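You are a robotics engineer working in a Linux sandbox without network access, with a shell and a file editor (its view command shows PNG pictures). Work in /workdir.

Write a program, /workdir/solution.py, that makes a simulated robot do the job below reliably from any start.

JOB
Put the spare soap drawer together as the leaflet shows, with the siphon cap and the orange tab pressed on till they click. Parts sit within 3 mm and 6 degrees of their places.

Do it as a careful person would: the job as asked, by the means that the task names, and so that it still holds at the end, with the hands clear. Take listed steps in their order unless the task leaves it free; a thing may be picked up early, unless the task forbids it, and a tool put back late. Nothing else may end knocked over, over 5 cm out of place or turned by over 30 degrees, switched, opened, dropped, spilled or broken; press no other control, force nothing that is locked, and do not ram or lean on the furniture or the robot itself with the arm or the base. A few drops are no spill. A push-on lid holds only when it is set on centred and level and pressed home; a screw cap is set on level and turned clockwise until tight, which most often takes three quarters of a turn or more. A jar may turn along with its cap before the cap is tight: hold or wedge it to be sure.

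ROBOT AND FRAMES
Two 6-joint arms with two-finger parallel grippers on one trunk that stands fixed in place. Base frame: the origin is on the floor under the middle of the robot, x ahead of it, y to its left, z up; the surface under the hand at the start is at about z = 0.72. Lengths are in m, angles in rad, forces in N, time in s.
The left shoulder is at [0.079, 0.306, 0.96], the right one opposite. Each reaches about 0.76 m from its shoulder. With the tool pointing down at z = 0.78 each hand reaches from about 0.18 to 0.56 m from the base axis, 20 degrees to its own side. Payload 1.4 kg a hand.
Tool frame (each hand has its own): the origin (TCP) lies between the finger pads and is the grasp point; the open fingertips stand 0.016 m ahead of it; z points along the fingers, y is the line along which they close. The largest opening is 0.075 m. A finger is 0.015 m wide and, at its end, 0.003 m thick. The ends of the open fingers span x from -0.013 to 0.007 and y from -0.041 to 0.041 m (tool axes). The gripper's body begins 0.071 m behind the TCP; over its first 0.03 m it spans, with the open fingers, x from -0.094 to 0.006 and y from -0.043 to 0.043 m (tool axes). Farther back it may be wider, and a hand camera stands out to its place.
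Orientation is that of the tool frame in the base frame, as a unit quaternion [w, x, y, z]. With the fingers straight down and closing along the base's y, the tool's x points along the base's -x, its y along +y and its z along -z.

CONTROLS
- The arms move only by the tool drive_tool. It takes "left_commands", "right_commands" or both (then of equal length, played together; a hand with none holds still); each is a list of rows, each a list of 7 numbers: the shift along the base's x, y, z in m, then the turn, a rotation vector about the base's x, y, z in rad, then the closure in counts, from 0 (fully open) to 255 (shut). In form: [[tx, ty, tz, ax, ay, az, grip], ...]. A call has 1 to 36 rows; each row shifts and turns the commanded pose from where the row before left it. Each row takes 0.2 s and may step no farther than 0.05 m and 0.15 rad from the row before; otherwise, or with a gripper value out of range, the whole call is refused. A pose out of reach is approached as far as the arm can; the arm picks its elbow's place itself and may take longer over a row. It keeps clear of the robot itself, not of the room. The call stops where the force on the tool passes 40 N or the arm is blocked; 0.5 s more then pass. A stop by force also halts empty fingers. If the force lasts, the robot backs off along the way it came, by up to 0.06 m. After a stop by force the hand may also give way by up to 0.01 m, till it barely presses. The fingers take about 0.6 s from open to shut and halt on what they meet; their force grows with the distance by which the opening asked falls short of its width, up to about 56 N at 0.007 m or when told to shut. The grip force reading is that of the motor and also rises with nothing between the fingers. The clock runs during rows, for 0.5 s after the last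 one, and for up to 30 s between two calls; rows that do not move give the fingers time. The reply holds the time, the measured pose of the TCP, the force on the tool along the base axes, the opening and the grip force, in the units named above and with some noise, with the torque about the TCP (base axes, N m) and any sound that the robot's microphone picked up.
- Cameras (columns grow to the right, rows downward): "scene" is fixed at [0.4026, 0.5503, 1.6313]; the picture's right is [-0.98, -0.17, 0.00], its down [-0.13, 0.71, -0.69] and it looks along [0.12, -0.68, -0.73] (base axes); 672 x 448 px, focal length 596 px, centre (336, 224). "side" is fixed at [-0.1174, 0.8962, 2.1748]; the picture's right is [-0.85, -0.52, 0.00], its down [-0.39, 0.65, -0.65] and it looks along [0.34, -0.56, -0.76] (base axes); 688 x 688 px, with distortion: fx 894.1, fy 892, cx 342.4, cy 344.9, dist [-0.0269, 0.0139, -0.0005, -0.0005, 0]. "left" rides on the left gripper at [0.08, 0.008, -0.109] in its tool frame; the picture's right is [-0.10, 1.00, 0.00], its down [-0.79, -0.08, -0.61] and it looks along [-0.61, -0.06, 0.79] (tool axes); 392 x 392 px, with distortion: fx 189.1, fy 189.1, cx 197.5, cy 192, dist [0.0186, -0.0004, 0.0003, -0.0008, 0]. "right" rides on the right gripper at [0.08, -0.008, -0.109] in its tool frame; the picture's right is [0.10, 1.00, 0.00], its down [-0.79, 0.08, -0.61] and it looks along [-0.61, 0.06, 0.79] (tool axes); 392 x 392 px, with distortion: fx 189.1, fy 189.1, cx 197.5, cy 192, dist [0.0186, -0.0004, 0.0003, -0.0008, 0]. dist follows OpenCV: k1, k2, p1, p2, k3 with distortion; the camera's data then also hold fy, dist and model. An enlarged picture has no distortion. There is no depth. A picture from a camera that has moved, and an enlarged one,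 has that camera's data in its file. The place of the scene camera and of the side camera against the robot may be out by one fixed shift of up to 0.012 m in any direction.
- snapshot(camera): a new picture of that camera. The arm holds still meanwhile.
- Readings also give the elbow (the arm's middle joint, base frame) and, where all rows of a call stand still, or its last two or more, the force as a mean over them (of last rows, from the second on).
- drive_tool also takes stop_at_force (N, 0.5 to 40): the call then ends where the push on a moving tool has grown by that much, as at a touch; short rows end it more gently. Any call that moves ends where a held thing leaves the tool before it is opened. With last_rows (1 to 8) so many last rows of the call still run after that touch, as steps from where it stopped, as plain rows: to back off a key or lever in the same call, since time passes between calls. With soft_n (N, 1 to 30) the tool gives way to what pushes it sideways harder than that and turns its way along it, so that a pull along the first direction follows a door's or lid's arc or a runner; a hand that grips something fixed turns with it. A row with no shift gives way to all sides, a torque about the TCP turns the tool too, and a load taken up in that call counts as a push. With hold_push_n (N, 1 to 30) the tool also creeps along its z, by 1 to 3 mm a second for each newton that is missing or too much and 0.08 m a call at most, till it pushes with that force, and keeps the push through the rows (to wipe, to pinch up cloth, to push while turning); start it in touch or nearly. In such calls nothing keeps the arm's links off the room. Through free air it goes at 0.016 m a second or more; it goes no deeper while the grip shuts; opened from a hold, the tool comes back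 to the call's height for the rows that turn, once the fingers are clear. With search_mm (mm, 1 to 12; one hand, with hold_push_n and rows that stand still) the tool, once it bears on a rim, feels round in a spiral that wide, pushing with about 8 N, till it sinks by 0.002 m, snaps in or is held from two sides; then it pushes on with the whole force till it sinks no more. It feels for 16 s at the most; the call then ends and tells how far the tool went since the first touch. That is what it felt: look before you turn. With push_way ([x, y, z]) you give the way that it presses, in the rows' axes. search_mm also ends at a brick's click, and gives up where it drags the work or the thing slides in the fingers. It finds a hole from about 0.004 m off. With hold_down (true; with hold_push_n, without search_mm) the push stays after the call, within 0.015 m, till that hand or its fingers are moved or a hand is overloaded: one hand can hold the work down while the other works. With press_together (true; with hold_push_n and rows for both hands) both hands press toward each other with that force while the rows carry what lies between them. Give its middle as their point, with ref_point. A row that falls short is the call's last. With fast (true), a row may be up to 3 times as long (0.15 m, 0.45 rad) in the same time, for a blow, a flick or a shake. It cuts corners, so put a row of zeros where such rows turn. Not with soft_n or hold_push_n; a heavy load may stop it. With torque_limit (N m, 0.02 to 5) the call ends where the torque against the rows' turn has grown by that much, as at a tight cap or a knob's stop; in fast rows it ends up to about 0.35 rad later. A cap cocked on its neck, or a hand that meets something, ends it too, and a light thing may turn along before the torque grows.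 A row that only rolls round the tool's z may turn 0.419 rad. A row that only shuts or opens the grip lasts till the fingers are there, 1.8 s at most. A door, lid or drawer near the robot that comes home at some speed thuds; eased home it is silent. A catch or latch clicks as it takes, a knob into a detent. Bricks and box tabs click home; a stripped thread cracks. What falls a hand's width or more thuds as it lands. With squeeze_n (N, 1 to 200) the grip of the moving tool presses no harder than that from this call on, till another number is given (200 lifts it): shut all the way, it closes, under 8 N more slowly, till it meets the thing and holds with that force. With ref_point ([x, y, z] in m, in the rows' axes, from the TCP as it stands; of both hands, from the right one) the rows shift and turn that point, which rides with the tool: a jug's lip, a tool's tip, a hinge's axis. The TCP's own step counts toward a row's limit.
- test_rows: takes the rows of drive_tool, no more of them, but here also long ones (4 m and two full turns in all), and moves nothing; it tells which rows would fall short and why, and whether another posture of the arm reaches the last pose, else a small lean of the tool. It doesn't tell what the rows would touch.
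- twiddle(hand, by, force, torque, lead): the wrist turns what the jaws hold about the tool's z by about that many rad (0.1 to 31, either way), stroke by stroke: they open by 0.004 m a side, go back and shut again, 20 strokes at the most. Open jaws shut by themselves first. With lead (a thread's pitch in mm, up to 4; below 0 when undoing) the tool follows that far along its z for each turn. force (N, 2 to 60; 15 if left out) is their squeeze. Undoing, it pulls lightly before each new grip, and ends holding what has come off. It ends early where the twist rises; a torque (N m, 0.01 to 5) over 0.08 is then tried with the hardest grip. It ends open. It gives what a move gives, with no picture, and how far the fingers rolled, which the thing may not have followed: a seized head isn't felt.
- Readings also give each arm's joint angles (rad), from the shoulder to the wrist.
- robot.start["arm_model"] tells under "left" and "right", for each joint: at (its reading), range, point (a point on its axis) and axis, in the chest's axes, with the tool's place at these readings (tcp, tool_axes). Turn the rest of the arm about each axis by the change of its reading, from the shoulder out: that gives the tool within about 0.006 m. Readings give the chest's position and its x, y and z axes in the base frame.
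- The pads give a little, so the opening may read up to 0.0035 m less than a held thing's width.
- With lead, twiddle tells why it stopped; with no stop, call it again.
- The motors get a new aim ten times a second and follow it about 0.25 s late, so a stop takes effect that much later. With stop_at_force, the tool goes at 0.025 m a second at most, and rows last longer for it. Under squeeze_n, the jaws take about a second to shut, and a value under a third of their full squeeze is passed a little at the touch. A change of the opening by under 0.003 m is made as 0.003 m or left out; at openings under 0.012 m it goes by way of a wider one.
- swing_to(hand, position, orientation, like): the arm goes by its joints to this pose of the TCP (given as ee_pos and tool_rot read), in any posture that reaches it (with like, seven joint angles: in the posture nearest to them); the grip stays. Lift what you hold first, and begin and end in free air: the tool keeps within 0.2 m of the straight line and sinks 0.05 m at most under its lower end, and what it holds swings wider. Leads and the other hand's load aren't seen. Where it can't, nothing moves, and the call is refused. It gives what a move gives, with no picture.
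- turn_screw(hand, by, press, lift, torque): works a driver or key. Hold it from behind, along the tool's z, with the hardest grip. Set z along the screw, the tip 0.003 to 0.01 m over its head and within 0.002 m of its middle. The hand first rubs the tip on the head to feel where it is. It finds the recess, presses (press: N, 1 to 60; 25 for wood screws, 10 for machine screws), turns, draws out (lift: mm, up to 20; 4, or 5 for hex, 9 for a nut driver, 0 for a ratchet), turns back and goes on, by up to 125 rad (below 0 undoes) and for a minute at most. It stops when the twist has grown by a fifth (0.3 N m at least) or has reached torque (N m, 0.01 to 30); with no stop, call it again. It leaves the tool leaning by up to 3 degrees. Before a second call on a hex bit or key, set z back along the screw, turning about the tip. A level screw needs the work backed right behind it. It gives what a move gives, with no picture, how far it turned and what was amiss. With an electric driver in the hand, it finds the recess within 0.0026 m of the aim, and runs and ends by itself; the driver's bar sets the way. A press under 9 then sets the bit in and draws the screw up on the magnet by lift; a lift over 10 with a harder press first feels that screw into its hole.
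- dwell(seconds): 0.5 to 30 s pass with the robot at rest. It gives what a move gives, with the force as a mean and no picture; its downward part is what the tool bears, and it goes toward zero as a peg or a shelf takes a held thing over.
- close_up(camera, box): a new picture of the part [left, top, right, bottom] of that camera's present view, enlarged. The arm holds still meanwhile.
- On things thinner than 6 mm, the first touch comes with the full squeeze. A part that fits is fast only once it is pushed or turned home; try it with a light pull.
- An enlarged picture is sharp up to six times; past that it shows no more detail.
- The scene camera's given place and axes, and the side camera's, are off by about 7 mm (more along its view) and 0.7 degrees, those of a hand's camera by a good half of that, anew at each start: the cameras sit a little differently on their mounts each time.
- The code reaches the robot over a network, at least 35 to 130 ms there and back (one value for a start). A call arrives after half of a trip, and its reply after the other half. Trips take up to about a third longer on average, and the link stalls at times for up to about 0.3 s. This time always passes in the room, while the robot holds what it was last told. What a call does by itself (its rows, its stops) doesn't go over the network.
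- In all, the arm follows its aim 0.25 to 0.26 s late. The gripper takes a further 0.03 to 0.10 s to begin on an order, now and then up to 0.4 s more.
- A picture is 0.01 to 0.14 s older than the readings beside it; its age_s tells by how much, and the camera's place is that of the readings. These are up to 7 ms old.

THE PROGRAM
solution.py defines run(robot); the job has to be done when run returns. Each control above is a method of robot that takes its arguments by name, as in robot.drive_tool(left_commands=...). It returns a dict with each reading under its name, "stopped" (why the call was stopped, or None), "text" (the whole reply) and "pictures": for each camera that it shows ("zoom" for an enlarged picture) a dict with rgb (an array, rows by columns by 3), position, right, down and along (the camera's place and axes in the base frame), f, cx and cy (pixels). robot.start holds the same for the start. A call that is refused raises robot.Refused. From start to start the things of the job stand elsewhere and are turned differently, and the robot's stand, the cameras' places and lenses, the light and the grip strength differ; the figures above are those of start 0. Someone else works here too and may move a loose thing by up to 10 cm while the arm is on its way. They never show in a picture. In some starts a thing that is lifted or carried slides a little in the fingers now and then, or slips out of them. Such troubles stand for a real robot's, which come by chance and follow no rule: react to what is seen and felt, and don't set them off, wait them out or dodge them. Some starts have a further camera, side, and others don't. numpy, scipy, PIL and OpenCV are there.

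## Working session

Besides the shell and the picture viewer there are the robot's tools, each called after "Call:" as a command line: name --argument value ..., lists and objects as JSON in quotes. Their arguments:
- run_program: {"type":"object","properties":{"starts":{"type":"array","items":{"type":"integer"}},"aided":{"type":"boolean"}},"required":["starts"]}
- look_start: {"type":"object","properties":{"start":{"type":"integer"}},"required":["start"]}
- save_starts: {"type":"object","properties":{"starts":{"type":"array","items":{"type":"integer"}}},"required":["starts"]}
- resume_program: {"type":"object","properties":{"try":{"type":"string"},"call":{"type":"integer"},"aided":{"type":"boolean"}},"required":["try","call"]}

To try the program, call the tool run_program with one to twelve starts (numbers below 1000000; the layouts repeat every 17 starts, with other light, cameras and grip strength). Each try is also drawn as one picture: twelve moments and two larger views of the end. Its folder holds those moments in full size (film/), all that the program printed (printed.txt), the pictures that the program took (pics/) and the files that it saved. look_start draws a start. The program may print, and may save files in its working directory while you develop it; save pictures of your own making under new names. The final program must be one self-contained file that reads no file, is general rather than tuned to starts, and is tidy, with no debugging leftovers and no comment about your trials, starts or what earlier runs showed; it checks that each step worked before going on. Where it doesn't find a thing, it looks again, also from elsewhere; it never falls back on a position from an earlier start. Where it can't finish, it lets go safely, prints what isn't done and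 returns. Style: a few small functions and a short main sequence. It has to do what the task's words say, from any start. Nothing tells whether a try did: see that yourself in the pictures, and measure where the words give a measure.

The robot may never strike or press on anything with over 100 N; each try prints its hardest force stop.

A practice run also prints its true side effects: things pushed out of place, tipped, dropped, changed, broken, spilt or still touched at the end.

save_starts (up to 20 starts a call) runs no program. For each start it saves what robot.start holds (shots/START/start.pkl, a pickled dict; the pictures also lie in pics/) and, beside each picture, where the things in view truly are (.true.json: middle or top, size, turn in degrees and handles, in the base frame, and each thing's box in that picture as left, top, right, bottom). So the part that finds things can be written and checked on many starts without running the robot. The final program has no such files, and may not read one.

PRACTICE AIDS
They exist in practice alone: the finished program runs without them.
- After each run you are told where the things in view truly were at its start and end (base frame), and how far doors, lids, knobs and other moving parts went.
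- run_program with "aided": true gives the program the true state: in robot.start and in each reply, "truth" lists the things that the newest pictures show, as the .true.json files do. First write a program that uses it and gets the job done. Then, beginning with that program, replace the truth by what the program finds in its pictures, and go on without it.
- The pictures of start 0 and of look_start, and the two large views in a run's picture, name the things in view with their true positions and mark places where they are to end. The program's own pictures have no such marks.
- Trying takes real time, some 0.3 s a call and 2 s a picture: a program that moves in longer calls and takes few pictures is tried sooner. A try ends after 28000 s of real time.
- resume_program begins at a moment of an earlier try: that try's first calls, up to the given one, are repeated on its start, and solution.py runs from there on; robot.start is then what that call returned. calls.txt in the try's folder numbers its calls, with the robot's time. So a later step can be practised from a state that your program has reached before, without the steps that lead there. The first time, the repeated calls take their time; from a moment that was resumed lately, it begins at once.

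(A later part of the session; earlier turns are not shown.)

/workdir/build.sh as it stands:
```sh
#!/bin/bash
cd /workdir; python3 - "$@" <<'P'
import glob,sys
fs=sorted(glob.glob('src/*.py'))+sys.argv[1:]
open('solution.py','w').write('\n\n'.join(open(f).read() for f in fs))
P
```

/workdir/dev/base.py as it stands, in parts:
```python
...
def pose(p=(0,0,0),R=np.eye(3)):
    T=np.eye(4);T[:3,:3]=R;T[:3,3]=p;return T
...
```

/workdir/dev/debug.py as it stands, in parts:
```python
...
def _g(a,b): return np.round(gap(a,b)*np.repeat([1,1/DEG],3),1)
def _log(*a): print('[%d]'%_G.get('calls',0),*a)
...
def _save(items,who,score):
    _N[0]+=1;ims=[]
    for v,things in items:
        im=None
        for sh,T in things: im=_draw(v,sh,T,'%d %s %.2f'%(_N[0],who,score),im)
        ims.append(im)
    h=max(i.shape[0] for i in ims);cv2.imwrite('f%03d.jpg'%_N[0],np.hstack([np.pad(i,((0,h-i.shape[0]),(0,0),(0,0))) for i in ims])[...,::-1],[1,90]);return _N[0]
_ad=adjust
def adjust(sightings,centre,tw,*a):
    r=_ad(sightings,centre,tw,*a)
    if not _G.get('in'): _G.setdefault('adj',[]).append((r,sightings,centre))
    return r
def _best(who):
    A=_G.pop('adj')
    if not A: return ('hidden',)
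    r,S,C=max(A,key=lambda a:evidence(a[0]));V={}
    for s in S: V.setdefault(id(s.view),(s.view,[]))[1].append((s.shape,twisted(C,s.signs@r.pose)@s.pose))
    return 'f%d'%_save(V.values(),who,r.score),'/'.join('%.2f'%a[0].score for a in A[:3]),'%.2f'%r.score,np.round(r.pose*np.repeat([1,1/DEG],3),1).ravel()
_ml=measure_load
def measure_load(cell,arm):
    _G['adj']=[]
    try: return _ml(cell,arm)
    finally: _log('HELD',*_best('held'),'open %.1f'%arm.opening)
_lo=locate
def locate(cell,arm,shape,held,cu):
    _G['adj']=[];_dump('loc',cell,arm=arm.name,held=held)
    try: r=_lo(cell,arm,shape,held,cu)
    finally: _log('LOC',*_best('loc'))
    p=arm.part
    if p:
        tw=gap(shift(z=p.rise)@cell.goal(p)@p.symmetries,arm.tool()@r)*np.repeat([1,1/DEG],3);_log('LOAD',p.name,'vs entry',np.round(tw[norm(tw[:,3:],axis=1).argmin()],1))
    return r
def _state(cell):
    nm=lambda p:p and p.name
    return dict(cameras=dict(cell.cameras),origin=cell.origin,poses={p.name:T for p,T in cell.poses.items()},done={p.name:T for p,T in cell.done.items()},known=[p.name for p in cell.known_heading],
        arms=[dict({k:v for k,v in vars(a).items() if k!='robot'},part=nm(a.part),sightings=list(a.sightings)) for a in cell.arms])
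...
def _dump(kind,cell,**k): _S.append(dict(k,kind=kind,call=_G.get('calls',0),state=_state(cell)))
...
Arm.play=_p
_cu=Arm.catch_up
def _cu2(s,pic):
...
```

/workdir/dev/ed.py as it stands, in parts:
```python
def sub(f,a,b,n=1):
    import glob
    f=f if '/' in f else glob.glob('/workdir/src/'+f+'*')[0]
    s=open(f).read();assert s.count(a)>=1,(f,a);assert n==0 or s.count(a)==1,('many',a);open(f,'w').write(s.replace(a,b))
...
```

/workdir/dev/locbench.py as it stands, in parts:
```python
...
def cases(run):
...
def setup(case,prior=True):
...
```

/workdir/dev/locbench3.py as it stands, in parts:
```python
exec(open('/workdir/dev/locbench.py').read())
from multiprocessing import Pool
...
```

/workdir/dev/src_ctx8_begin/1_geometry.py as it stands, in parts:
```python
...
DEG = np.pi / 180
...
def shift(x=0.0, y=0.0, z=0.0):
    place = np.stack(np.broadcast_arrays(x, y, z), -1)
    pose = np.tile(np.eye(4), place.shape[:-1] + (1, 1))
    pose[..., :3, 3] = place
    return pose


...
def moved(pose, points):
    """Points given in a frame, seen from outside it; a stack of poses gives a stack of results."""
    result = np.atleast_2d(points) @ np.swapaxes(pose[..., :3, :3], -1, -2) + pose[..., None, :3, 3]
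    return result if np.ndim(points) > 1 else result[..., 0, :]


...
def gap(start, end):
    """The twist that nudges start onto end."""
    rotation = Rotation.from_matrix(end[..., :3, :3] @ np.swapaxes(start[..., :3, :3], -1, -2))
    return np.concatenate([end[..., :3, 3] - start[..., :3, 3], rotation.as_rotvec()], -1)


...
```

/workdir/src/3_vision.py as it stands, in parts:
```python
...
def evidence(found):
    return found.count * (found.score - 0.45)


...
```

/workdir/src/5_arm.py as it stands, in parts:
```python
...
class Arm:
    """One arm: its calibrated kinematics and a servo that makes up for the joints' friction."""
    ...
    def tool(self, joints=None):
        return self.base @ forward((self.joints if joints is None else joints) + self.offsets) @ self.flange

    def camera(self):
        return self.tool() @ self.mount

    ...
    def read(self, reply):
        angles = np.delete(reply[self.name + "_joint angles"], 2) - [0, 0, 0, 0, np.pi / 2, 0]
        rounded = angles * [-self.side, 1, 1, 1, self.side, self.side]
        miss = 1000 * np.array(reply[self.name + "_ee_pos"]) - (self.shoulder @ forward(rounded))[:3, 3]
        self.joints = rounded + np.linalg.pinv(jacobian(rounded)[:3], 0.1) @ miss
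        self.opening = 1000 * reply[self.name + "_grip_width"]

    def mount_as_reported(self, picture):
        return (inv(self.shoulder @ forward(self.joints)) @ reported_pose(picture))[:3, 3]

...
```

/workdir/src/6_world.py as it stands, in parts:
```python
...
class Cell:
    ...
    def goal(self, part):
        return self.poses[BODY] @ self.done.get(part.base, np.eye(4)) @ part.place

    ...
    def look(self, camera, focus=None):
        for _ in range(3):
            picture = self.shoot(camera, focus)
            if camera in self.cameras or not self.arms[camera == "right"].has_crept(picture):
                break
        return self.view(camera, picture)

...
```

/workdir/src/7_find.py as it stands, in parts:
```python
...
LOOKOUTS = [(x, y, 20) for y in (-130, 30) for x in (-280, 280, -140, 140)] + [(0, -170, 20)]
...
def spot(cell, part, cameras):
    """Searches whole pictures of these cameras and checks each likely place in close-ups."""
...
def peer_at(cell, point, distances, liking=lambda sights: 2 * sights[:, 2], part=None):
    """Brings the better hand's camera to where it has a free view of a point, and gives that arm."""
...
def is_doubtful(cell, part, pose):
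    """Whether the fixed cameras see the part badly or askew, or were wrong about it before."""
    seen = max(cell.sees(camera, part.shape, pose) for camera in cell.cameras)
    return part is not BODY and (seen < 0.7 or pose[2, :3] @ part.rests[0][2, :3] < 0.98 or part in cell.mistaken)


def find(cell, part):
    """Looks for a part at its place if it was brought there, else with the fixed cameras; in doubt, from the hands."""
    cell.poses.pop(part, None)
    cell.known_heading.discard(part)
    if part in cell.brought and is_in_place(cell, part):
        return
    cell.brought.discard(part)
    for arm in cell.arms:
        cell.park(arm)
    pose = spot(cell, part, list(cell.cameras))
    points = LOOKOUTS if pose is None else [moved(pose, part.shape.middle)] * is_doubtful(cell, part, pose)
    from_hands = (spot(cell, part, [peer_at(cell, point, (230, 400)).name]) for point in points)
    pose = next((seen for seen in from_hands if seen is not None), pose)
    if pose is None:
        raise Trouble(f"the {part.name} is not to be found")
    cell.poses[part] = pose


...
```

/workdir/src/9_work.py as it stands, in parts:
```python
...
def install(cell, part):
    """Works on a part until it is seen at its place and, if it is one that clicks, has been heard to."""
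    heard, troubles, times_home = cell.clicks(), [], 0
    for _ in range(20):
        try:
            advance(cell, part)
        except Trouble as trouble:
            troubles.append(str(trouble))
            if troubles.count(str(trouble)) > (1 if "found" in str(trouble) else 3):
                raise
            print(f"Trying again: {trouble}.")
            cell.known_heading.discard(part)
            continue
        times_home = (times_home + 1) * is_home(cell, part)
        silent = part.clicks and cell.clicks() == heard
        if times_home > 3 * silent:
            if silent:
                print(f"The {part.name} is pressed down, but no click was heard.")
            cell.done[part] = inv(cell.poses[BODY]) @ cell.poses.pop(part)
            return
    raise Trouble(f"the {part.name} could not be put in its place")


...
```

```bash
cd /workdir && cat dev/locbench.py dev/ed.py dev/sum.sh dev/lg.sh dev/quiet.py dev/noside.py dev/only.py; ls; ls dev
```

```text
exec(open('/workdir/dev/lib.py').read())
import re,copy
def cases(run):
    S=[s for s in pickle.load(open(f'/workdir/runs/{run}/states.pkl','rb')) if s['kind']=='loc']
    log=open(f'/workdir/runs/{run}/log.txt').read().split('\n')
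    cs=[int(l.split()[0]) for l in open(f'/workdir/runs/{run}/calls.txt') if l.split()[-1] in('snapshot','close_up')]
    fs=sorted([f[:-4] for f in glob.glob(f'/workdir/runs/{run}/pics/*.png') if '/000_' not in f],key=lambda f:int(f.split('/')[-1].split('_')[0]))
    R=_Replay(run)
    for s in S:
        n=s['call'];L=[l for l in log if ' LOC f' in l and int(l[1:l.index(']')])>n]
        if not L: continue
        end=int(L[0][1:L[0].index(']')]);H=[l for l in log if l.startswith('[%d] HELD f'%n)]
        tw=np.array(H[0].split('[')[2].split(']')[0].split(),float)*np.repeat([1,DEG],3) if H else np.zeros(6)
        yield dict(run=run,call=n,s=s,R=R,files=[fs[cs.index(k)] for k in range(n,end+1) if k in cs],tw=tw,line=L[0],hline=H and H[0])
def setup(case,prior=True):
    st=case['s']['state'];R=case['R'];c=Cell(R);P={p.name:p for p in [*PARTS,BODY]}
    c.cameras=dict(st['cameras']);c.origin=st['origin'];c.poses={P[k]:v for k,v in st['poses'].items()};c.done={P[k]:v for k,v in st['done'].items()}
    for a,d in zip(c.arms,st['arms']): vars(a).update(d);a.part=P.get(d['part']);a.sightings=list(d['sightings'])
    arm=c.arms[case['s']['arm']=='right'];pics=[pic(f) for f in case['files']];got={(arm.name,True):pics[0],(arm.name,False):pics[1]}
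    for p in pics[2:]:
        for k in c.cameras:
            if np.allclose(R.start['pictures'][k]['position'],p['position'],atol=1e-3): got[k,True]=p
    c.cameras={k:v for k,v in c.cameras.items() if (k,True) in got}
    c.shoot=lambda cam,focus=None:got[cam,focus is not None]
    if arm.part and prior: arm.held=inv(twisted(PADS,case['tw']))@arm.held
    def learn(tool): arm.flange=arm.flange@inv(arm.tool())@tool
    arm.learn=learn
    return c,arm,got
def one(run,call): return next(c for c in cases(run) if c['call']==call)
Arm.has_crept=lambda s,p:False
def sub(f,a,b,n=1):
    import glob
    f=f if '/' in f else glob.glob('/workdir/src/'+f+'*')[0]
    s=open(f).read();assert s.count(a)>=1,(f,a);assert n==0 or s.count(a)==1,('many',a);open(f,'w').write(s.replace(a,b))
def fn(f,name,new):
    """replace a top-level function or a method by name"""
    import glob,re
    f=f if '/' in f else glob.glob('/workdir/src/'+f+'*')[0]
    L=open(f).read().split('\n');i=[k for k,l in enumerate(L) if re.match(r'\s*def '+name+r'\(',l)];assert len(i)==1,(name,i);i=i[0]
    ind=len(L[i])-len(L[i].lstrip());j=i+1
    while j<len(L) and (not L[j].strip() or len(L[j])-len(L[j].lstrip())>ind): j+=1
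    while not L[j-1].strip(): j-=1
    L[i:j]=new.strip('\n').split('\n');open(f,'w').write('\n'.join(L))
#!/bin/bash
# one line per start: steps with call numbers
cd /workdir/runs
for d in $1_start*; do echo "== $d snaps $(grep -c 'heard: snap' $d/log.txt) thuds $(grep -c 'heard: thud' $d/log.txt) side $(ls $d/pics | grep -c 000_side.png)"
awk '/ADV/{if($3!=p){printf "| %s%s ",$3,$1;p=$3}} />> (set_down|drag|press|seat)/{printf "%s ",$3} /SLIP/{printf "SLIP%s ",$1} /CATCHUP/{printf "CU "} /^Trying/{printf "T "} />> find/&&seen{printf "find-%s ",$4} />> take/{seen=1} END{print ""}' $d/log.txt
grep -v '^\[' $d/log.txt | cut -c1-170 | uniq -c | sed 's/^ *//' | tail -${2:-8}; done
#!/bin/bash
# usage: lg.sh run [level] ; level 0 = outline, 1 = + LOAD/line_up, 2 = everything but fits
f=/workdir/runs/$1/log.txt
case ${2:-0} in
0) grep -v -E "#[0-9]+ |learn|^\[[0-9]+\]   |LOAD|HELD|LOC|>> (find|plan_step|check_seat|let_go)" $f;;
1) grep -v -E "#[0-9]+ |learn|  glide|  grip|  sink_to|>> (find|plan_step|check_seat)" $f;;
2) grep -v -E "#[0-9]+ |learn" $f;;
3) cat $f;;
esac | awk -v a=${3:-0} -v b=${4:-99999} '{if(match($0,/^\[[0-9]+\]/)) n=substr($0,2,RLENGTH-2)+0; if(n>=a&&n<=b) print}' | sed -e 's/  */ /g' | cut -c1-190
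_G['quiet']=True
_ci2=Cell.__init__
def _c2(s,r): _ci2(s,r);s.cameras.pop('side',None)
Cell.__init__=_c2
__pycache__
build.sh
dev
kin0.py
m1.png
m2.png
m3.png
pics
runs
shots
showtruth.py
solution.py
src
start0
arm1.py
arm2.py
arm3.pkl
arm3.py
arm4.py
arm5.py
arm9.pkl
base.py
cad.py
calib0.py
debug.py
ed.py
exp1.py
exp10.py
exp11.py
exp2.py
exp3.py
exp4.py
exp5.py
exp6.py
exp7.py
exp8.py
exp9.py
exp_bear.py
exp_self.py
fit_body.py
fit_finger.py
fit_parts.py
heldbench.py
kin.py
leads.py
lg.sh
lib.py
locbench.py
locbench2.py
locbench3.py
mon.sh
noside.py
only.py
pa.sh
planall.py
plantest.py
quiet.py
roughall.py
selfdata.py
shapes0.py
show.py
show2.py
src_018
src_ctx4_begin
src_ctx5_begin
src_ctx6_begin
src_ctx7_begin
src_ctx8_begin
sum.sh
t1.py
ut.py
zl.py
```

```bash
cd /workdir && python3 - <<'P'
s=open('dev/debug.py').read()
a=s.index("_ad=adjust");b=s.index("def _state(cell)")
s=s[:a]+'''_ad=adjust
def adjust(sightings,centre,*a):
    r=_ad(sightings,centre,*a)
    if not _G.get('in'): _G.setdefault('adj',[]).append((r,sightings,centre))
    return r
def _best(who,pick=None):
    A=_G.pop('adj',None)
    if not A or not A[0][1]: return ('hidden',)
    r,S,C=max(A,key=pick or (lambda a:evidence(a[0])));V={}
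    for s in S: V.setdefault(id(s.view),(s.view,[]))[1].append((s.shape,(r.pose if s.sign>0 else inv(r.pose))@s.pose))
    return 'f%d'%_save(V.values(),who,r.score),'/'.join('%.2f'%a[0].score for a in A[:3]),'%.2f'%r.score,r.count,_g(np.eye(4),inv(C)@r.pose@C)
_fl=fit_load
def fit_load(arm,views):
    _G['adj']=[];p=arm.part;before=arm.tool()@arm.held
    r=_fl(arm,views);now=arm.tool()@arm.held
    _log('HELD' if len(views)==1 else 'HELD+',*_best('held',lambda a:-norm(a[0].pose@before-now) if r else a[0].score),'open %.1f'%arm.opening,'' if r else 'REJECTED')
    if _sys._getframe(1).f_code.co_name=='enter':
        tw=gap(shift(z=p.rise)@_G['cell'].goal(p)@p.symmetries,now)*np.repeat([1,1/DEG],3);_log('LOAD',p.name,'vs entry',np.round(tw[norm(tw[:,3:],axis=1).argmin()],1))
    return r
_ml=measure_load
def measure_load(cell,arm):
    _G['held0']=arm.held;return _ml(cell,arm)
_lo=locate
def locate(cell,arm,cu):
    _G['adj']=[];_dump('loc',cell,arm=arm.name,held0=_G.get('held0'))
    try: return _lo(cell,arm,cu)
    finally: _log('LOC',*_best('loc'))
'''+s[b:]
a=s.index("_cu=Arm.catch_up")
s=s[:a]+'''_cu=Arm.has_crept
def _cu2(s,pic):
    q=s.joints;d=s.mount_as_reported(pic)-s.reported_mount;r=_cu(s,pic)
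    if r: _log('CATCHUP',d,(s.joints-q)/DEG)
    return r
Arm.has_crept=_cu2
'''
open('dev/debug.py','w').write(s)
P
./build.sh && cat dev/lib.py | head -40 && cat > /tmp/t.py <<'P'
exec(open('/workdir/dev/locbench.py').read())
import time,sys
np.set_printoptions(precision=1,suppress=True,linewidth=190)
def go(case):
    c,arm,got=setup(case);t=time.process_time()
    p=arm.part
    if not p:
        T=arm.tool();locate(c,arm,c.look(arm.name,1));print(case['run'],case['call'],'press',gap(T,arm.tool())*np.repeat([1,1/DEG],3));return
    try: ok=fit_load(arm,locate(c,arm,measure_load(c,arm)))
    except Trouble as e: print(case['run'],case['call'],e);return
    tw=gap(shift(z=p.rise)@c.goal(p)@p.symmetries,arm.tool()@arm.held)*np.repeat([1,1/DEG],3)
    log=open(f"/workdir/runs/{case['run']}/log.txt").read().split('\n')
    old=next(l for l in log if ' LOAD ' in l and int(l[1:l.index(']')])>case['call'])
    print(case['run'][-2:],case['call'],p.name[-5:],ok,tw[norm(tw[:,3:],axis=1).argmin()],'old',old.split('entry')[1],'%.1fs'%(time.process_time()-t))
for r in sys.argv[1:]:
    for case in cases(r): go(case)
P
(python3 /tmp/t.py 032_start52 > /tmp/a.txt 2>&1 & python3 /tmp/t.py 032_start58 > /tmp/b.txt 2>&1; wait); sed 's/  */ /g' /tmp/a.txt /tmp/b.txt
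```

```text
import glob,pickle,json,time,sys,os
for _f in sorted(glob.glob('/workdir/src/*.py')): exec(compile(open(_f).read(),_f,'exec'))
np.set_printoptions(precision=2,suppress=True,linewidth=190)
def montage(ims,name='/workdir/m1.png',n=3,k=1):
    h=max(i.shape[0] for i in ims);w=max(i.shape[1] for i in ims);m=(len(ims)+n-1)//n
    M=np.zeros((h*m,w*n,3),np.uint8)
    for j,i in enumerate(ims): M[j//n*h:j//n*h+i.shape[0],j%n*w:j%n*w+i.shape[1]]=i
    cv2.imwrite(name,cv2.resize(M[...,::-1],None,fx=k,fy=k,interpolation=cv2.INTER_AREA if k<1 else cv2.INTER_CUBIC))
def gam(i,g=.7): return (255*(i/255.)**g).astype(np.uint8)
def draw(v,items,k=1,col=(255,0,0),text=None):
    im=cv2.resize(gam(v.picture['rgb']),None,fx=k,fy=k,interpolation=cv2.INTER_CUBIC)
    for sh,T in items:
        for u in v.project(moved(T,seen_edges(v,sh,T)[0]))*k-.5: cv2.circle(im,(int(u[0]*16),int(u[1]*16)),12,col,-1,cv2.LINE_AA,4)
    if text: cv2.putText(im,text,(4,16),0,.5,(255,255,0),1)
    return im
def truth(s):
    d={}
    for f in glob.glob(f'/workdir/shots/{s}/pics/*.true.json'):
        for t in json.load(open(f))['things']: d[t['name'].split()[-1]]=t
    g=d['gate'];B=shift(*g['centre'][:2]*np.array([1e3,1e3]),729)@turn(Z,g['yaw']*DEG)@shift(170,-220.5)@turn(Z,-90*DEG)
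    if 'body' in d: B[:2,3]=np.array(d['body']['centre'][:2])*1e3
    out={}
    for k,t in d.items():
        if k in('gate','sieve','cup','cap','grid','tab','panel'):
            T=shift(t['centre'][0]*1e3,t['centre'][1]*1e3,729)@turn(Z,t['yaw']*DEG)
            if k=='panel': T=T@shift(0,-3)
            if k=='cap': T=T@shift(0,0,t['centre'][2]*1e3-729)@turn(Y,90*DEG)@shift(0,0,-20.5)
            out[k]=inv(B)@T
    return B,out,d
def start(s): return pickle.load(open(f'/workdir/shots/{s}/start.pkl','rb'))
def pic(path):
    d=json.load(open(path+'.json'));d['rgb']=cv2.imread(path+'.png')[...,::-1].copy();return d
def runpic(run,call):
    cs=[int(l.split()[0]) for l in open(f'/workdir/runs/{run}/calls.txt') if l.split()[-1] in('snapshot','close_up')]
    fs=sorted([f[:-4] for f in glob.glob(f'/workdir/runs/{run}/pics/*.png') if '/000_' not in f],key=lambda f:int(f.split('/')[-1].split('_')[0]))
    return pic(fs[cs.index(call)])
def runview(run,call):
    p=runpic(run,call);B=truth(int(run.split('start')[1])%17)[0];return View(p,inv(B)@reported_pose(p))
def bodyview(run,call):
    v=runview(run,call);s=search(BODY.shape,along_sight(v,BODY.shape,np.eye(4),range(-30,31,10),range(-6,7,2)),[v],50,FREE,level=False,tries=5)
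52 110 gate True [-0.1 -0.4 21.7 -0.2 -0. 0.2] old [-0.1 -0. 21.6 0.1 0. 0.4] 5.1s
52 119 gate True [ 0.8 0.2 1.8 0. -0.1 0.3] old [ 0.8 0.2 1.8 0. -0.2 0.2] 5.1s
52 126 gate True [ -0.1 0.3 -11.2 -1. 0.3 -0.3] old [ -0. 0.8 -11.3 -0.3 0.2 -0.2] 4.8s
52 262 sieve True [ 2.8 1.1 24.6 -0.2 0.4 0.2] old [ 2.7 1.1 24.6 -0.1 0.4 0.3] 4.1s
52 271 sieve True [-1.7 1.3 4.6 0.3 0.4 0.3] old [-1.8 1.4 4.6 0.4 0.4 0.3] 4.6s
52 282 sieve True [ 0. 1.5 5.6 0.4 0.3 -0.3] old [ 0. 1.6 5.6 0.5 0.3 -0.3] 4.2s
52 287 sieve True [ 0.3 -0.2 -7.7 -0.5 0. 0.2] old [ 0.3 -0.2 -7.7 -0.5 0. 0.2] 4.4s
52 318 cup True [-0.6 -3.1 36. -0. -0.2 0.2] old [-0.6 -3.1 36. -0.1 -0.2 0.2] 4.9s
52 331 cup True [-0.7 1.8 1.3 0.6 0. -0.2] old [-0.7 1.8 1.3 0.6 0. -0.2] 4.8s
52 338 cup True [-0.8 2.1 4.6 0.6 -0. -0.2] old [-0.9 2.1 4.6 0.6 -0. -0.2] 4.7s
52 343 cup True [ 0.7 -0.2 -9.9 -0.7 -0.5 -0.1] old [ 0.7 -0.2 -9.9 -0.7 -0.5 -0.2] 4.5s
52 402 cap True [-2.6 1. 39.6 1.6 -0.2 0.3] old [-2.7 1. 39.6 1.6 -0.2 0.3] 3.9s
52 411 cap True [-1.2 0.6 5.2 -2.3 0.1 0.4] old [-1.3 0.9 5.3 -0.9 0.1 0.4] 3.9s
52 417 cap True [ 0.5 -0.5 -9.6 -2.7 -0.3 0.2] old [ 0.5 -0.2 -9.6 -2.1 -0.4 0.2] 4.3s
032_start52 433 press [ 0.8 0.6 -0. 0.1 -0.1 -0.1]
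52 467 grid True [-1.6 0.4 21.5 -0. -0.3 0.3] old [-1.6 0.4 21.5 -0. -0.3 0.3] 5.3s
52 474 grid True [-0.4 1.4 3.8 0.4 0.3 0.1] old [-0.5 1.4 3.8 0.4 0.4 0.1] 5.2s
52 479 grid True [ 0.5 -0.6 -4.6 -0.3 -0. 0.1] old [ 0.5 -0.6 -4.6 -0.3 -0. 0.1] 5.1s
52 507 tab True [-0.2 -0.6 31.9 0.1 0. -0.3] old [-0.3 -0.6 32. 0.3 0.2 -0.2] 4.1s
52 516 tab True [-1.9 1.3 6.2 -0.4 1. 0.1] old [-0.5 4.1 19.9 20.8 0.9 -1.1] 3.9s
52 553 tab True [ 1.1 -1. 21.4 -0.5 -0.5 -0.8] old [ 1.1 -0.6 21.3 -0.1 -0.3 0. ] 5.5s
52 560 tab True [-0.9 0.5 6.7 1.3 0.8 -0.7] old [-0.6 0.3 6.3 0.3 0.8 -0.5] 3.9s
52 565 tab True [-1. 0.6 4.2 0.5 0.8 -0.6] old [-1.1 0.6 4.5 0.6 0.9 -0.8] 5.0s
52 572 tab True [ 0. 0. -6.1 0.9 0.7 -0.9] old [ 0.1 -0. -6.2 0.3 0.6 -1. ] 3.3s
032_start52 588 press [-2.1 -0.8 -2. 0. 0.1 -0. ]
52 653 panel True [-6.2 -6.5 42.9 -1.1 0.3 0.3] old [-6.3 -6.5 42.9 -1.1 0.4 0.4] 3.3s
52 665 panel True [-2. -2.6 31.3 0.3 0.1 0.1] old [-2. -2.5 31.2 0.3 0.2 0.1] 3.4s
52 672 panel True [-0.9 -0.5 -7.3 -0.5 0.5 -0.3] old [-0.8 -0.5 -7.4 -0.4 0.6 -0.3] 4.1s
58 85 gate True [ 0.2 -1.5 18.4 -0.5 -0.1 0.1] old [ 0.3 -1.2 18.3 -0.1 -0.1 0.1] 3.9s
58 102 gate True [ 0.3 1.8 7.3 0.6 -0.4 0. ] old [ 0.3 1.9 7.2 0.8 -0.4 0. ] 3.6s
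58 108 gate True [-0.5 0.4 -7.9 -0.2 0.1 0.1] old [-0.5 0.5 -7.9 -0. 0. 0.1] 3.5s
58 261 sieve True [ 5.4 -5. 18.8 -1.1 -0.4 -0.2] old [ 5.3 -4.9 18.9 -0.9 -0.3 -0. ] 4.0s
58 271 sieve True [-3.2 2.8 7.9 1.4 0.3 0.5] old [-3.2 2.6 8. 1.1 0.2 0.4] 4.6s
58 283 sieve True [ 0.3 -0.4 2.5 0.2 -0.2 0. ] old [ 0.3 -0.4 2.6 0.1 -0.2 0. ] 4.1s
58 288 sieve True [ 0.1 0.1 0.7 0.2 -0.3 -0. ] old [ 0.1 0.1 0.7 0.1 -0.3 -0. ] 4.2s
58 294 sieve True [ 0.1 -0. -11.3 -0.7 -0.7 0.8] old [ 0.1 -0.1 -11.3 -0.8 -0.8 0.8] 4.0s
58 328 cup True [ 0.3 -3.2 30.3 -0.5 -0.2 0.2] old [ 0.2 -3.2 30.4 -0.5 -0.2 0.2] 5.2s
58 343 cup True [-1.8 2.8 7.7 0.7 0.3 -0. ] old [-1.8 2.8 7.8 0.7 0.3 -0.1] 4.7s
58 349 cup True [ 0.6 -0.3 -9.7 -0.4 -0.3 0. ] old [ 0.6 -0.3 -9.7 -0.3 -0.3 -0. ] 4.5s
58 380 cap True [ 2.4 3. 43.7 1.2 -0.3 -0.3] old [ 2.3 3.1 43.8 1.4 -0.3 -0.3] 1.3s
58 396 cap True [ 0.9 1.2 4.2 0.7 -0.2 0.1] old [-1.3 1.3 3.7 0.7 3. 0.1] 1.3s
58 403 cap True [-0.1 2.1 4.5 0.7 -0.1 0.1] old [-0.7 2.1 4.6 0.7 1.3 0.1] 1.3s
58 419 cap True [ 1.4 2.3 4.8 0.4 -1.6 0.2] old [0.1 2.4 4.2 0.4 1.2 0.1] 1.4s
58 433 cap True [ 2.2 3. 7.1 0.5 -2.3 0.1] old [1.1 3. 6.4 0.6 0.4 0.1] 1.4s
58 441 cap True [ 0.2 0.8 0.9 0. 2. -0.1] old [ 0.1 0.8 0.8 0. 2.6 -0.1] 1.4s
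58 449 cap True [ 1.6 1.5 0.9 -0. 1.8 -0.5] old [ 0.9 1.6 0.8 0. 3.1 -0.5] 1.4s
58 458 cap True [ 1.5 1.2 3.3 0.5 -0.2 0.1] old [1.8 1.2 3.3 0.5 0.4 0.1] 1.4s
58 466 cap True [ 2.8 1. 1.1 0.4 -0.7 -0.2] old [ 3.1 1. 1.1 0.3 -0.8 -0.2] 1.4s
58 473 cap True [ 1.1 1.3 5.1 0.4 -0.1 -0.1] old [ 1.3 1.3 5.1 0.3 -0.1 -0.1] 1.4s
58 481 cap True [ 2.2 1.4 0.9 0.2 -1.1 -0.2] old [ 2.5 1.3 1. 0.1 -1.3 -0.1] 0.9s
58 486 cap True [ 1. -1.1 4.4 0.4 -0.2 0. ] old [ 1.2 -1.1 4.5 0.4 -0.4 0. ] 1.4s
58 494 cap True [ 1.3 -0.8 0.9 -0. -1.1 0.2] old [ 1.2 -0.8 0.9 -0.1 -1.3 0.1] 0.9s
58 501 cap True [ 1.4 3.8 4.2 0.6 -0.2 0. ] old [ 1.6 3.8 4.3 0.5 -0.4 0. ] 1.4s
58 509 cap True [ 2.6 2.2 0.7 0.3 -1.2 -0.4] old [ 3. 2.1 0.7 0.1 -2. -0.4] 1.2s
58 515 cap True [ 1. 1.3 4.4 0.5 -0.3 -0.1] old [ 0.8 1.3 4.4 0.5 -0.4 -0.1] 1.5s
58 520 cap True [-0.1 -0.1 -7.8 -0.2 0. -0. ] old [-0.1 -0. -7.8 -0.2 0. -0. ] 1.2s
032_start58 534 press [ 1.7 2.1 0.2 0.1 -0.5 0.2]
58 571 grid True [-1.7 -3.2 18.5 -0.2 -0.1 0. ] old [-1.7 -3.2 18.5 -0.2 -0.1 0. ] 5.6s
58 585 grid True [ 2.3 3. 6.8 0.8 -0.2 -0.1] old [ 2.4 3. 6.9 0.7 -0.2 -0.1] 4.7s
58 590 grid True [ 0.5 0.6 4.3 0.6 -0.5 -0.1] old [ 0.5 0.6 4.3 0.6 -0.5 -0.1] 4.5s
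58 596 grid True [-0.4 -0.5 -4.4 0. -0.1 -0.1] old [-0.4 -0.5 -4.4 0.1 -0.1 -0.1] 4.5s
58 623 tab True [-0.2 -3.2 17. -0.5 -0. 0.3] old [-0.2 -3.2 17. -0.5 -0.1 0.1] 3.8s
58 636 tab True [-0.5 -0.2 0.9 0. 0.2 -0.1] old [-0.6 -0.2 0.9 -0. 0.1 -0.1] 3.8s
58 643 tab True [ 0.2 -0.2 -6.5 -0.3 -0. -0.2] old [ 0.2 -0.2 -6.4 -0.3 0. -0.1] 3.8s
032_start58 659 press [ 0.5 0.1 -0.9 0.2 0.1 0. ]
58 758 panel True [-1.7 -4.5 44. -0.1 0.1 -0.3] old [-1.8 -4.5 44.1 -0.1 0.1 -0.3] 4.7s
58 770 panel True [-1.9 -3.2 33.7 0.4 -0.3 -0.1] old [-1.9 -3.2 33.7 0.4 -0.3 -0.1] 5.4s
58 776 panel True [-1.2 -2.1 32.7 0.6 -0.4 -0. ] old [-1.2 -2.1 32.7 0.6 -0.4 -0. ] 5.2s
58 784 panel True [ -0.8 -1.1 -11.1 -0.7 0.4 0. ] old [ -0.7 -1.1 -11.2 -0.7 0.4 0. ] 5.5s
```

```bash
cd /workdir && python3 - <<'P'
exec(open('dev/ed.py').read())
sub('7','''def find(cell, part):''','''def spot_from_hands(cell, part, points, otherwise):
    """Looks for a part round each of the points with a hand's camera."""
    for point in points:
        with suppress(Trouble):
            pose = spot(cell, part, [peer_at(cell, point, (230, 400)).name])
            if pose is not None:
                return pose
    return otherwise


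def find(cell, part):''')
sub('7','''    points = LOOKOUTS if pose is None else [moved(pose, part.shape.middle)] * is_doubtful(cell, part, pose)
    from_hands = (spot(cell, part, [peer_at(cell, point, (230, 400)).name]) for point in points)
    pose = next((seen for seen in from_hands if seen is not None), pose)
''','''    if pose is None or is_doubtful(cell, part, pose):
        pose = spot_from_hands(cell, part, LOOKOUTS if pose is None else [moved(pose, part.shape.middle)], pose)
''')
sub('9','''    for _ in range(20):
        try:''','''    for _ in range(25):
        try:''')
sub('9','(1 if "found" in str(trouble) else 3)','(1 if "found" in str(trouble) else 4)')
P
cp -r src dev/src_ctx9_begin; ./build.sh dev/debug.py dev/quiet.py && python3 -c "import solution"
```

```text
(no output)
```

Call:
run_program --starts '[51,70,71,74,77,78,79,67,68,69]' --aided true

```text
start 51: the program ran to its end; ended at 1196 s after 600 calls; force stops 0; side effects: none; picture: runs/033_start51/film.png
truly, at the start (base frame, m): liquid gate middle [0.496, 0.041, 0.759], turned -13.0 degrees; powder sieve middle [0.622, 0.008, 0.76], turned -51.0 degrees; softener cup middle [0.536, -0.501, 0.757], turned -158.0 degrees; softener grid middle [0.398, -0.499, 0.74], turned 130.0 degrees; drawer front panel middle [0.671, 0.129, 0.763], turned 162.0 degrees; siphon cap middle [0.548, -0.398, 0.737], turned 24.0 degrees; release tab middle [0.505, -0.331, 0.736], turned -41.0 degrees
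truly, at the end (base frame, m): liquid gate middle [0.643, -0.167, 0.763], turned -103.0 degrees; powder sieve middle [0.666, -0.281, 0.764], turned -103.0 degrees; softener cup middle [0.583, -0.212, 0.761], turned -103.0 degrees; softener grid middle [0.583, -0.212, 0.795], turned 77.0 degrees; drawer front panel middle [0.523, -0.191, 0.765], turned -103.0 degrees; siphon cap middle [0.598, -0.215, 0.762], turned -35.0 degrees; release tab middle [0.672, -0.231, 0.786], turned -103.0 degrees; soap drawer board middle [0.555, -0.198, 0.732], turned -103.0 degrees

start 70: the program ran to its end; ended at 1331 s after 618 calls; force stops 0; side effects: none; picture: runs/033_start70/film.png
truly, at the start (base frame, m): liquid gate middle [0.456, 0.194, 0.759], turned -11.0 degrees; powder sieve middle [0.656, 0.25, 0.76], turned 99.0 degrees; softener cup middle [0.528, -0.262, 0.757], turned -5.0 degrees; softener grid middle [0.38, -0.42, 0.74], turned -88.0 degrees; drawer front panel middle [0.616, 0.077, 0.763], turned -176.0 degrees; siphon cap middle [0.467, -0.193, 0.737], turned 63.0 degrees; release tab middle [0.335, -0.158, 0.736], turned 93.0 degrees
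truly, at the end (base frame, m): liquid gate middle [0.609, -0.01, 0.763], turned -101.0 degrees; powder sieve middle [0.634, -0.122, 0.764], turned 79.0 degrees; softener cup middle [0.549, -0.054, 0.761], turned -101.0 degrees; softener grid middle [0.38, -0.42, 0.74], turned -88.0 degrees; drawer front panel middle [0.616, 0.077, 0.763], turned -176.0 degrees; siphon cap middle [0.534, -0.284, 0.749], turned -147.0 degrees; release tab middle [0.335, -0.158, 0.736], turned 93.0 degrees

start 71: the program ran to its end; ended at 1114 s after 519 calls; force stops 0; side effects: none; picture: runs/033_start71/film.png
truly, at the start (base frame, m): liquid gate middle [0.339, 0.218, 0.759], turned 3.0 degrees; powder sieve middle [0.275, 0.325, 0.76], turned -174.0 degrees; softener cup middle [0.429, -0.156, 0.757], turned 32.0 degrees; softener grid middle [0.323, -0.337, 0.736], turned 96.0 degrees; drawer front panel middle [0.471, 0.258, 0.763], turned 78.0 degrees; siphon cap middle [0.44, -0.368, 0.737], turned 20.0 degrees; release tab middle [0.33, -0.089, 0.736], turned 159.0 degrees; soap drawer board middle [0.46, 0.004, 0.732], turned -87.0 degrees; soap drawer body middle [0.52, 0.007, 0.758], turned -87.0 degrees
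truly, at the end (base frame, m): liquid gate middle [0.537, 0.057, 0.763], turned -87.0 degrees; powder sieve middle [0.589, -0.047, 0.764], turned -87.0 degrees; softener cup middle [0.49, -0.001, 0.761], turned -87.0 degrees; softener grid middle [0.491, -0.001, 0.795], turned -87.0 degrees; drawer front panel middle [0.427, 0.002, 0.765], turned -87.0 degrees; release tab middle [0.582, 0.003, 0.786], turned -87.0 degrees

start 74: the program ran to its end; ended at 1209 s after 591 calls; force stops 0; side effects: none; picture: runs/033_start74/film.png
truly, at the start (base frame, m): liquid gate middle [0.387, 0.181, 0.759], turned -7.0 degrees; powder sieve middle [0.539, 0.091, 0.76], turned -51.0 degrees; softener cup middle [0.43, -0.404, 0.757], turned -36.0 degrees; softener grid middle [0.262, -0.397, 0.74], turned -174.0 degrees; drawer front panel middle [0.566, 0.231, 0.763], turned 102.0 degrees; siphon cap middle [0.374, -0.14, 0.737], turned -40.0 degrees; release tab middle [0.287, -0.07, 0.734], turned 66.0 degrees; soap drawer board middle [0.468, -0.052, 0.732], turned -97.0 degrees; soap drawer body middle [0.528, -0.059, 0.758], turned -97.0 degrees
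truly, at the end (base frame, m): liquid gate middle [0.554, -0.012, 0.763], turned -97.0 degrees; powder sieve middle [0.586, -0.123, 0.764], turned -97.0 degrees; softener cup middle [0.497, -0.062, 0.761], turned -97.0 degrees; softener grid middle [0.497, -0.062, 0.795], turned -97.0 degrees; drawer front panel middle [0.436, -0.047, 0.765], turned -97.0 degrees; release tab middle [0.588, -0.073, 0.786], turned -97.0 degrees; soap drawer board middle [0.468, -0.052, 0.732], turned -97.0 degrees

start 77: the program did not end by itself; ended at 137 s after 46 calls; force stops 0; side effects: none; picture: runs/033_start77/film.png
truly, at the start (base frame, m): liquid gate middle [0.415, 0.258, 0.759], turned -3.0 degrees; powder sieve middle [0.448, 0.173, 0.76], turned -42.0 degrees; softener cup middle [0.551, -0.233, 0.757], turned 119.0 degrees; softener grid middle [0.431, -0.285, 0.74], turned 100.0 degrees; drawer front panel middle [0.542, 0.272, 0.763], turned 69.0 degrees; siphon cap middle [0.537, 0.137, 0.737], turned -109.0 degrees; release tab middle [0.399, -0.014, 0.736], turned 179.0 degrees; soap drawer board middle [0.512, 0.032, 0.732], turned -93.0 degrees; soap drawer body middle [0.572, 0.029, 0.758], turned -93.0 degrees
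truly, at the end (base frame, m): liquid gate middle [0.415, 0.258, 0.759], turned -3.0 degrees; powder sieve middle [0.448, 0.173, 0.76], turned -42.0 degrees; softener cup middle [0.551, -0.233, 0.757], turned 119.0 degrees; softener grid middle [0.431, -0.285, 0.74], turned 100.0 degrees; drawer front panel middle [0.542, 0.272, 0.763], turned 69.0 degrees; siphon cap middle [0.537, 0.137, 0.737], turned -109.0 degrees; release tab middle [0.399, -0.014, 0.736], turned 179.0 degrees; soap drawer board middle [0.512, 0.032, 0.732], turned -93.0 degrees; soap drawer body middle [0.572, 0.029, 0.758], turned -93.0 degrees

start 78: the program did not end by itself; ended at 214 s after 64 calls; force stops 0; side effects: none; picture: runs/033_start78/film.png
truly, at the start (base frame, m): liquid gate middle [0.389, 0.216, 0.759], turned -10.0 degrees; powder sieve middle [0.367, 0.314, 0.76], turned -63.0 degrees; softener cup middle [0.453, -0.217, 0.757], turned 62.0 degrees; softener grid middle [0.277, -0.425, 0.737], turned 71.0 degrees; drawer front panel middle [0.522, 0.282, 0.763], turned 100.0 degrees; siphon cap middle [0.379, 0.109, 0.737], turned -59.0 degrees; release tab middle [0.346, -0.13, 0.736], turned 139.0 degrees; soap drawer board middle [0.461, -0.019, 0.732], turned -100.0 degrees; soap drawer body middle [0.52, -0.029, 0.758], turned -100.0 degrees
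truly, at the end (base frame, m): liquid gate middle [0.389, 0.216, 0.759], turned -10.0 degrees; powder sieve middle [0.367, 0.314, 0.76], turned -63.0 degrees; softener cup middle [0.453, -0.217, 0.757], turned 62.0 degrees; softener grid middle [0.277, -0.425, 0.737], turned 71.0 degrees; drawer front panel middle [0.522, 0.282, 0.763], turned 100.0 degrees; siphon cap middle [0.379, 0.109, 0.737], turned -59.0 degrees; release tab middle [0.346, -0.13, 0.736], turned 139.0 degrees; soap drawer board middle [0.461, -0.019, 0.732], turned -100.0 degrees; soap drawer body middle [0.52, -0.029, 0.758], turned -100.0 degrees

start 79: the program ran to its end; ended at 1086 s after 533 calls; force stops 0; side effects: none; picture: runs/033_start79/film.png
truly, at the start (base frame, m): liquid gate middle [0.506, 0.093, 0.759], turned -13.0 degrees; powder sieve middle [0.704, 0.108, 0.76], turned 55.0 degrees; softener cup middle [0.507, -0.324, 0.757], turned -96.0 degrees; softener grid middle [0.416, -0.424, 0.74], turned -68.0 degrees; drawer front panel middle [0.64, 0.099, 0.763], turned -104.0 degrees; siphon cap middle [0.454, -0.121, 0.737], turned -128.0 degrees; release tab middle [0.531, -0.443, 0.736], turned -124.0 degrees
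truly, at the end (base frame, m): liquid gate middle [0.65, -0.116, 0.763], turned -103.0 degrees; powder sieve middle [0.672, -0.23, 0.764], turned 76.0 degrees; softener cup middle [0.589, -0.16, 0.761], turned -103.0 degrees; softener grid middle [0.589, -0.16, 0.795], turned -103.0 degrees; drawer front panel middle [0.529, -0.139, 0.765], turned -103.0 degrees; siphon cap middle [0.605, -0.164, 0.762], turned -127.0 degrees; release tab middle [0.679, -0.181, 0.786], turned -103.0 degrees

start 67: the program ran to its end; ended at 1351 s after 649 calls; force stops 0; side effects: none; picture: runs/033_start67/film.png
truly, at the start (base frame, m): liquid gate middle [0.383, 0.27, 0.759], turned -4.0 degrees; powder sieve middle [0.41, 0.351, 0.76], turned -56.0 degrees; softener cup middle [0.502, -0.182, 0.757], turned -17.0 degrees; softener grid middle [0.389, -0.347, 0.737], turned 155.0 degrees; drawer front panel middle [0.435, 0.207, 0.763], turned 173.0 degrees; siphon cap middle [0.393, -0.076, 0.737], turned 5.0 degrees; release tab middle [0.292, -0.062, 0.734], turned 90.0 degrees; soap drawer board middle [0.477, 0.042, 0.732], turned -94.0 degrees; soap drawer body middle [0.537, 0.038, 0.758], turned -94.0 degrees
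truly, at the end (base frame, m): liquid gate middle [0.56, 0.085, 0.763], turned -94.0 degrees; powder sieve middle [0.598, -0.024, 0.764], turned -94.0 degrees; softener cup middle [0.506, 0.032, 0.761], turned -94.0 degrees; softener grid middle [0.506, 0.032, 0.795], turned -94.0 degrees; drawer front panel middle [0.443, 0.044, 0.765], turned -94.0 degrees; release tab middle [0.598, 0.026, 0.786], turned 86.0 degrees; soap drawer board middle [0.477, 0.042, 0.732], turned -94.0 degrees

start 68: the program ran to its end; ended at 1214 s after 598 calls; force stops 0; side effects: none; picture: runs/033_start68/film.png
truly, at the start (base frame, m): liquid gate middle [0.496, 0.041, 0.759], turned -13.0 degrees; powder sieve middle [0.622, 0.008, 0.76], turned -51.0 degrees; softener cup middle [0.536, -0.501, 0.757], turned -158.0 degrees; softener grid middle [0.398, -0.499, 0.74], turned 130.0 degrees; drawer front panel middle [0.671, 0.129, 0.763], turned 162.0 degrees; siphon cap middle [0.548, -0.398, 0.737], turned 24.0 degrees; release tab middle [0.505, -0.331, 0.736], turned -41.0 degrees; soap drawer board middle [0.555, -0.198, 0.732], turned -103.0 degrees; soap drawer body middle [0.614, -0.211, 0.758], turned -103.0 degrees
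truly, at the end (base frame, m): liquid gate middle [0.644, -0.167, 0.763], turned -103.0 degrees; powder sieve middle [0.667, -0.281, 0.764], turned -103.0 degrees; softener cup middle [0.583, -0.21, 0.761], turned -103.0 degrees; softener grid middle [0.583, -0.21, 0.795], turned 77.0 degrees; drawer front panel middle [0.523, -0.19, 0.765], turned -103.0 degrees; siphon cap middle [0.599, -0.214, 0.762], turned -79.0 degrees; release tab middle [0.673, -0.231, 0.786], turned -103.0 degrees; soap drawer board middle [0.555, -0.198, 0.732], turned -103.0 degrees

start 69: the program ran to its end; ended at 1896 s after 854 calls; force stops 0; side effects: none; picture: runs/033_start69/film.png
truly, at the start (base frame, m): liquid gate middle [0.495, 0.229, 0.759], turned 5.0 degrees; powder sieve middle [0.592, 0.152, 0.76], turned -20.0 degrees; softener cup middle [0.523, -0.101, 0.757], turned -70.0 degrees; softener grid middle [0.544, -0.372, 0.74], turned -125.0 degrees; drawer front panel middle [0.479, 0.118, 0.763], turned -69.0 degrees; siphon cap middle [0.446, -0.013, 0.733], turned 133.0 degrees; release tab middle [0.508, -0.282, 0.736], turned -140.0 degrees; door middle [-0.107, -0.692, 0.999], turned to 0.0 degrees (shut 0.0, open 100.0)
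truly, at the end (base frame, m): liquid gate middle [0.694, 0.078, 0.764], turned 94.0 degrees; powder sieve middle [0.747, -0.024, 0.765], turned -86.0 degrees; softener cup middle [0.648, 0.02, 0.762], turned -86.0 degrees; softener grid middle [0.649, 0.019, 0.796], turned -86.0 degrees; drawer front panel middle [0.585, 0.022, 0.767], turned -86.0 degrees; release tab middle [0.74, 0.025, 0.786], turned -86.0 degrees
truly, parts that move: door turns from 0 (shut) to 100 (open) degrees: 0 at the start, 0 to 0 on the way, 0 at the end
```

```bash
cd /workdir; dev/sum.sh 033; for s in 77 78; do echo; cat runs/033_start$s/printed.txt | tail -5; tail -3 runs/033_start$s/calls.txt; tail -5 runs/033_start$s/log.txt; ls runs/033_start$s | head -30 | tr '\n' ' '; done
```

```text
== 033_start51 snaps 2 thuds 0 side 1
| gate[34] seat | sieve[150] T seat | cup[223] seat | cap[278] T find-cap seat press | grid[392] seat | tab[448] seat press | panel[519] set_down seat 
1 Trying again: the fingers do not get round the sieve.
1 Trying again: the cap is not where it was.
1 real 2289 s, cpu 311, 600 calls
== 033_start67 snaps 2 thuds 0 side 1
| gate[35] find-tab T seat CU CU | sieve[231] seat | cup[275] seat | cap[329] seat press CU | grid[428] seat | tab[471] set_down CU CU seat CU press | panel[597] seat 
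1 Trying again: something was moved meanwhile.
1 real 2595 s, cpu 424, 649 calls
== 033_start68 snaps 2 thuds 0 side 1
| gate[35] seat | sieve[111] seat | cup[157] CU seat CU | cap[223] T find-cap set_down seat press | grid[374] seat | tab[411] seat CU CU press | panel[492] set_down seat CU 
1 Trying again: the cap is not where it was.
1 real 2272 s, cpu 258, 598 calls
== 033_start69 snaps 2 thuds 0 side 1
| gate[35] drag find-drawer seat | sieve[138] set_down find-cup drag find-drawer set_down seat | cup[281] seat | cap[352] set_down seat press | grid[487] seat | tab[536] seat CU CU T set_down seat press | panel[760] drag find-drawer seat 
1 Trying again: the tab has swung in the fingers.
1 real 3421 s, cpu 388, 854 calls
== 033_start70 snaps 0 thuds 0 side 1
| gate[34] seat | sieve[125] set_down seat | cup[217] seat | cap[274] seat T set_down T T T find-cap T T 
1 Trying again: the cap does not go in.
2 Trying again: it is not plain which way round the cap is.
1 Trying again: the cap is not where it was.
2 Trying again: it is not plain which way round the cap is.
1 Stopped: it is not plain which way round the cap is. Not done: cap, grid, tab, panel
1 real 2713 s, cpu 300, 618 calls
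== 033_start71 snaps 2 thuds 0 side 1
| gate[36] seat | sieve[125] set_down seat CU CU | cup[218] seat | cap[268] seat press | grid[341] seat CU | tab[394] seat press | panel[470] seat 
1 real 2171 s, cpu 270, 519 calls
== 033_start74 snaps 2 thuds 0 side 1
| gate[34] seat | sieve[127] seat | cup[197] seat | cap[242] seat press | grid[323] seat | tab[365] seat press | panel[450] SLIP[467] T find-panel set_down seat CU 
1 Trying again: the part slipped out of the fingers.
1 real 2339 s, cpu 296, 591 calls
== 033_start77 snaps 0 thuds 0 side 1
| gate[34] 
== 033_start78 snaps 0 thuds 0 side 1
| gate[35] 
== 033_start79 snaps 2 thuds 0 side 1
| gate[35] seat | sieve[122] set_down find-panel set_down CU seat CU | cup[234] seat CU CU | cap[286] seat press | grid[357] seat CU | tab[397] seat press | panel[480] seat 
1 real 2119 s, cpu 259, 533 calls

44 129.8 s close_up
45 137.2 s drive_tool
46 137.3 s snapshot
[36] >> find grid
[40] #18 examine search grid 0.93 400 [ 1.  -1.2 -0.8  0.1 -0.1  6.7]
[40] << find grid [ 323.01 -123.23   10.21] err [ 2.06  1.15 -0.79] 180.3
[40] >> find gate
[44] #19 examine search gate 0.81 222 [-2.3 -0.5  0.3  0.  -0.2 14.7]
calls.txt f001.jpg f002.jpg f003.jpg f004.jpg f005.jpg f006.jpg f007.jpg f008.jpg f009.jpg f010.jpg f011.jpg f012.jpg f013.jpg f014.jpg f015.jpg f016.jpg f017.jpg f018.jpg f019.jpg film film.png log.txt pics printed.txt solution.py 
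62 194.3 s close_up
63 213.8 s drive_tool
64 213.9 s snapshot
[62] #173 examine_tumbled fit grid 0.33 744 [ 1.8 -0.1 -2.1 -2.4 -2.7  0.1]
[62] #174 examine_tumbled fit grid 0.33 547 [ 1.   1.1 -1.3  1.  -3.4  1.7]
[62] #175 examine_tumbled fit grid 0.35 713 [ 0.8  1.6 -1.1 -0.3  0.   1. ]
[62] #176 examine_tumbled fit grid 0.32 643 [-0.2  0.4 -0.4 -2.4 -0.7 -0.4]
[62] #177 examine_tumbled refine grid 0.52 438 [ 0.8  0.3 -1.  -0.1  0.1 -0.2]
calls.txt f001.jpg f002.jpg f003.jpg f004.jpg f005.jpg f006.jpg f007.jpg f008.jpg f009.jpg f010.jpg f011.jpg f012.jpg f013.jpg f014.jpg f015.jpg f016.jpg f017.jpg f018.jpg f019.jpg f020.jpg f021.jpg f022.jpg f023.jpg f024.jpg f025.jpg f026.jpg f027.jpg f028.jpg f029.jpg 
```

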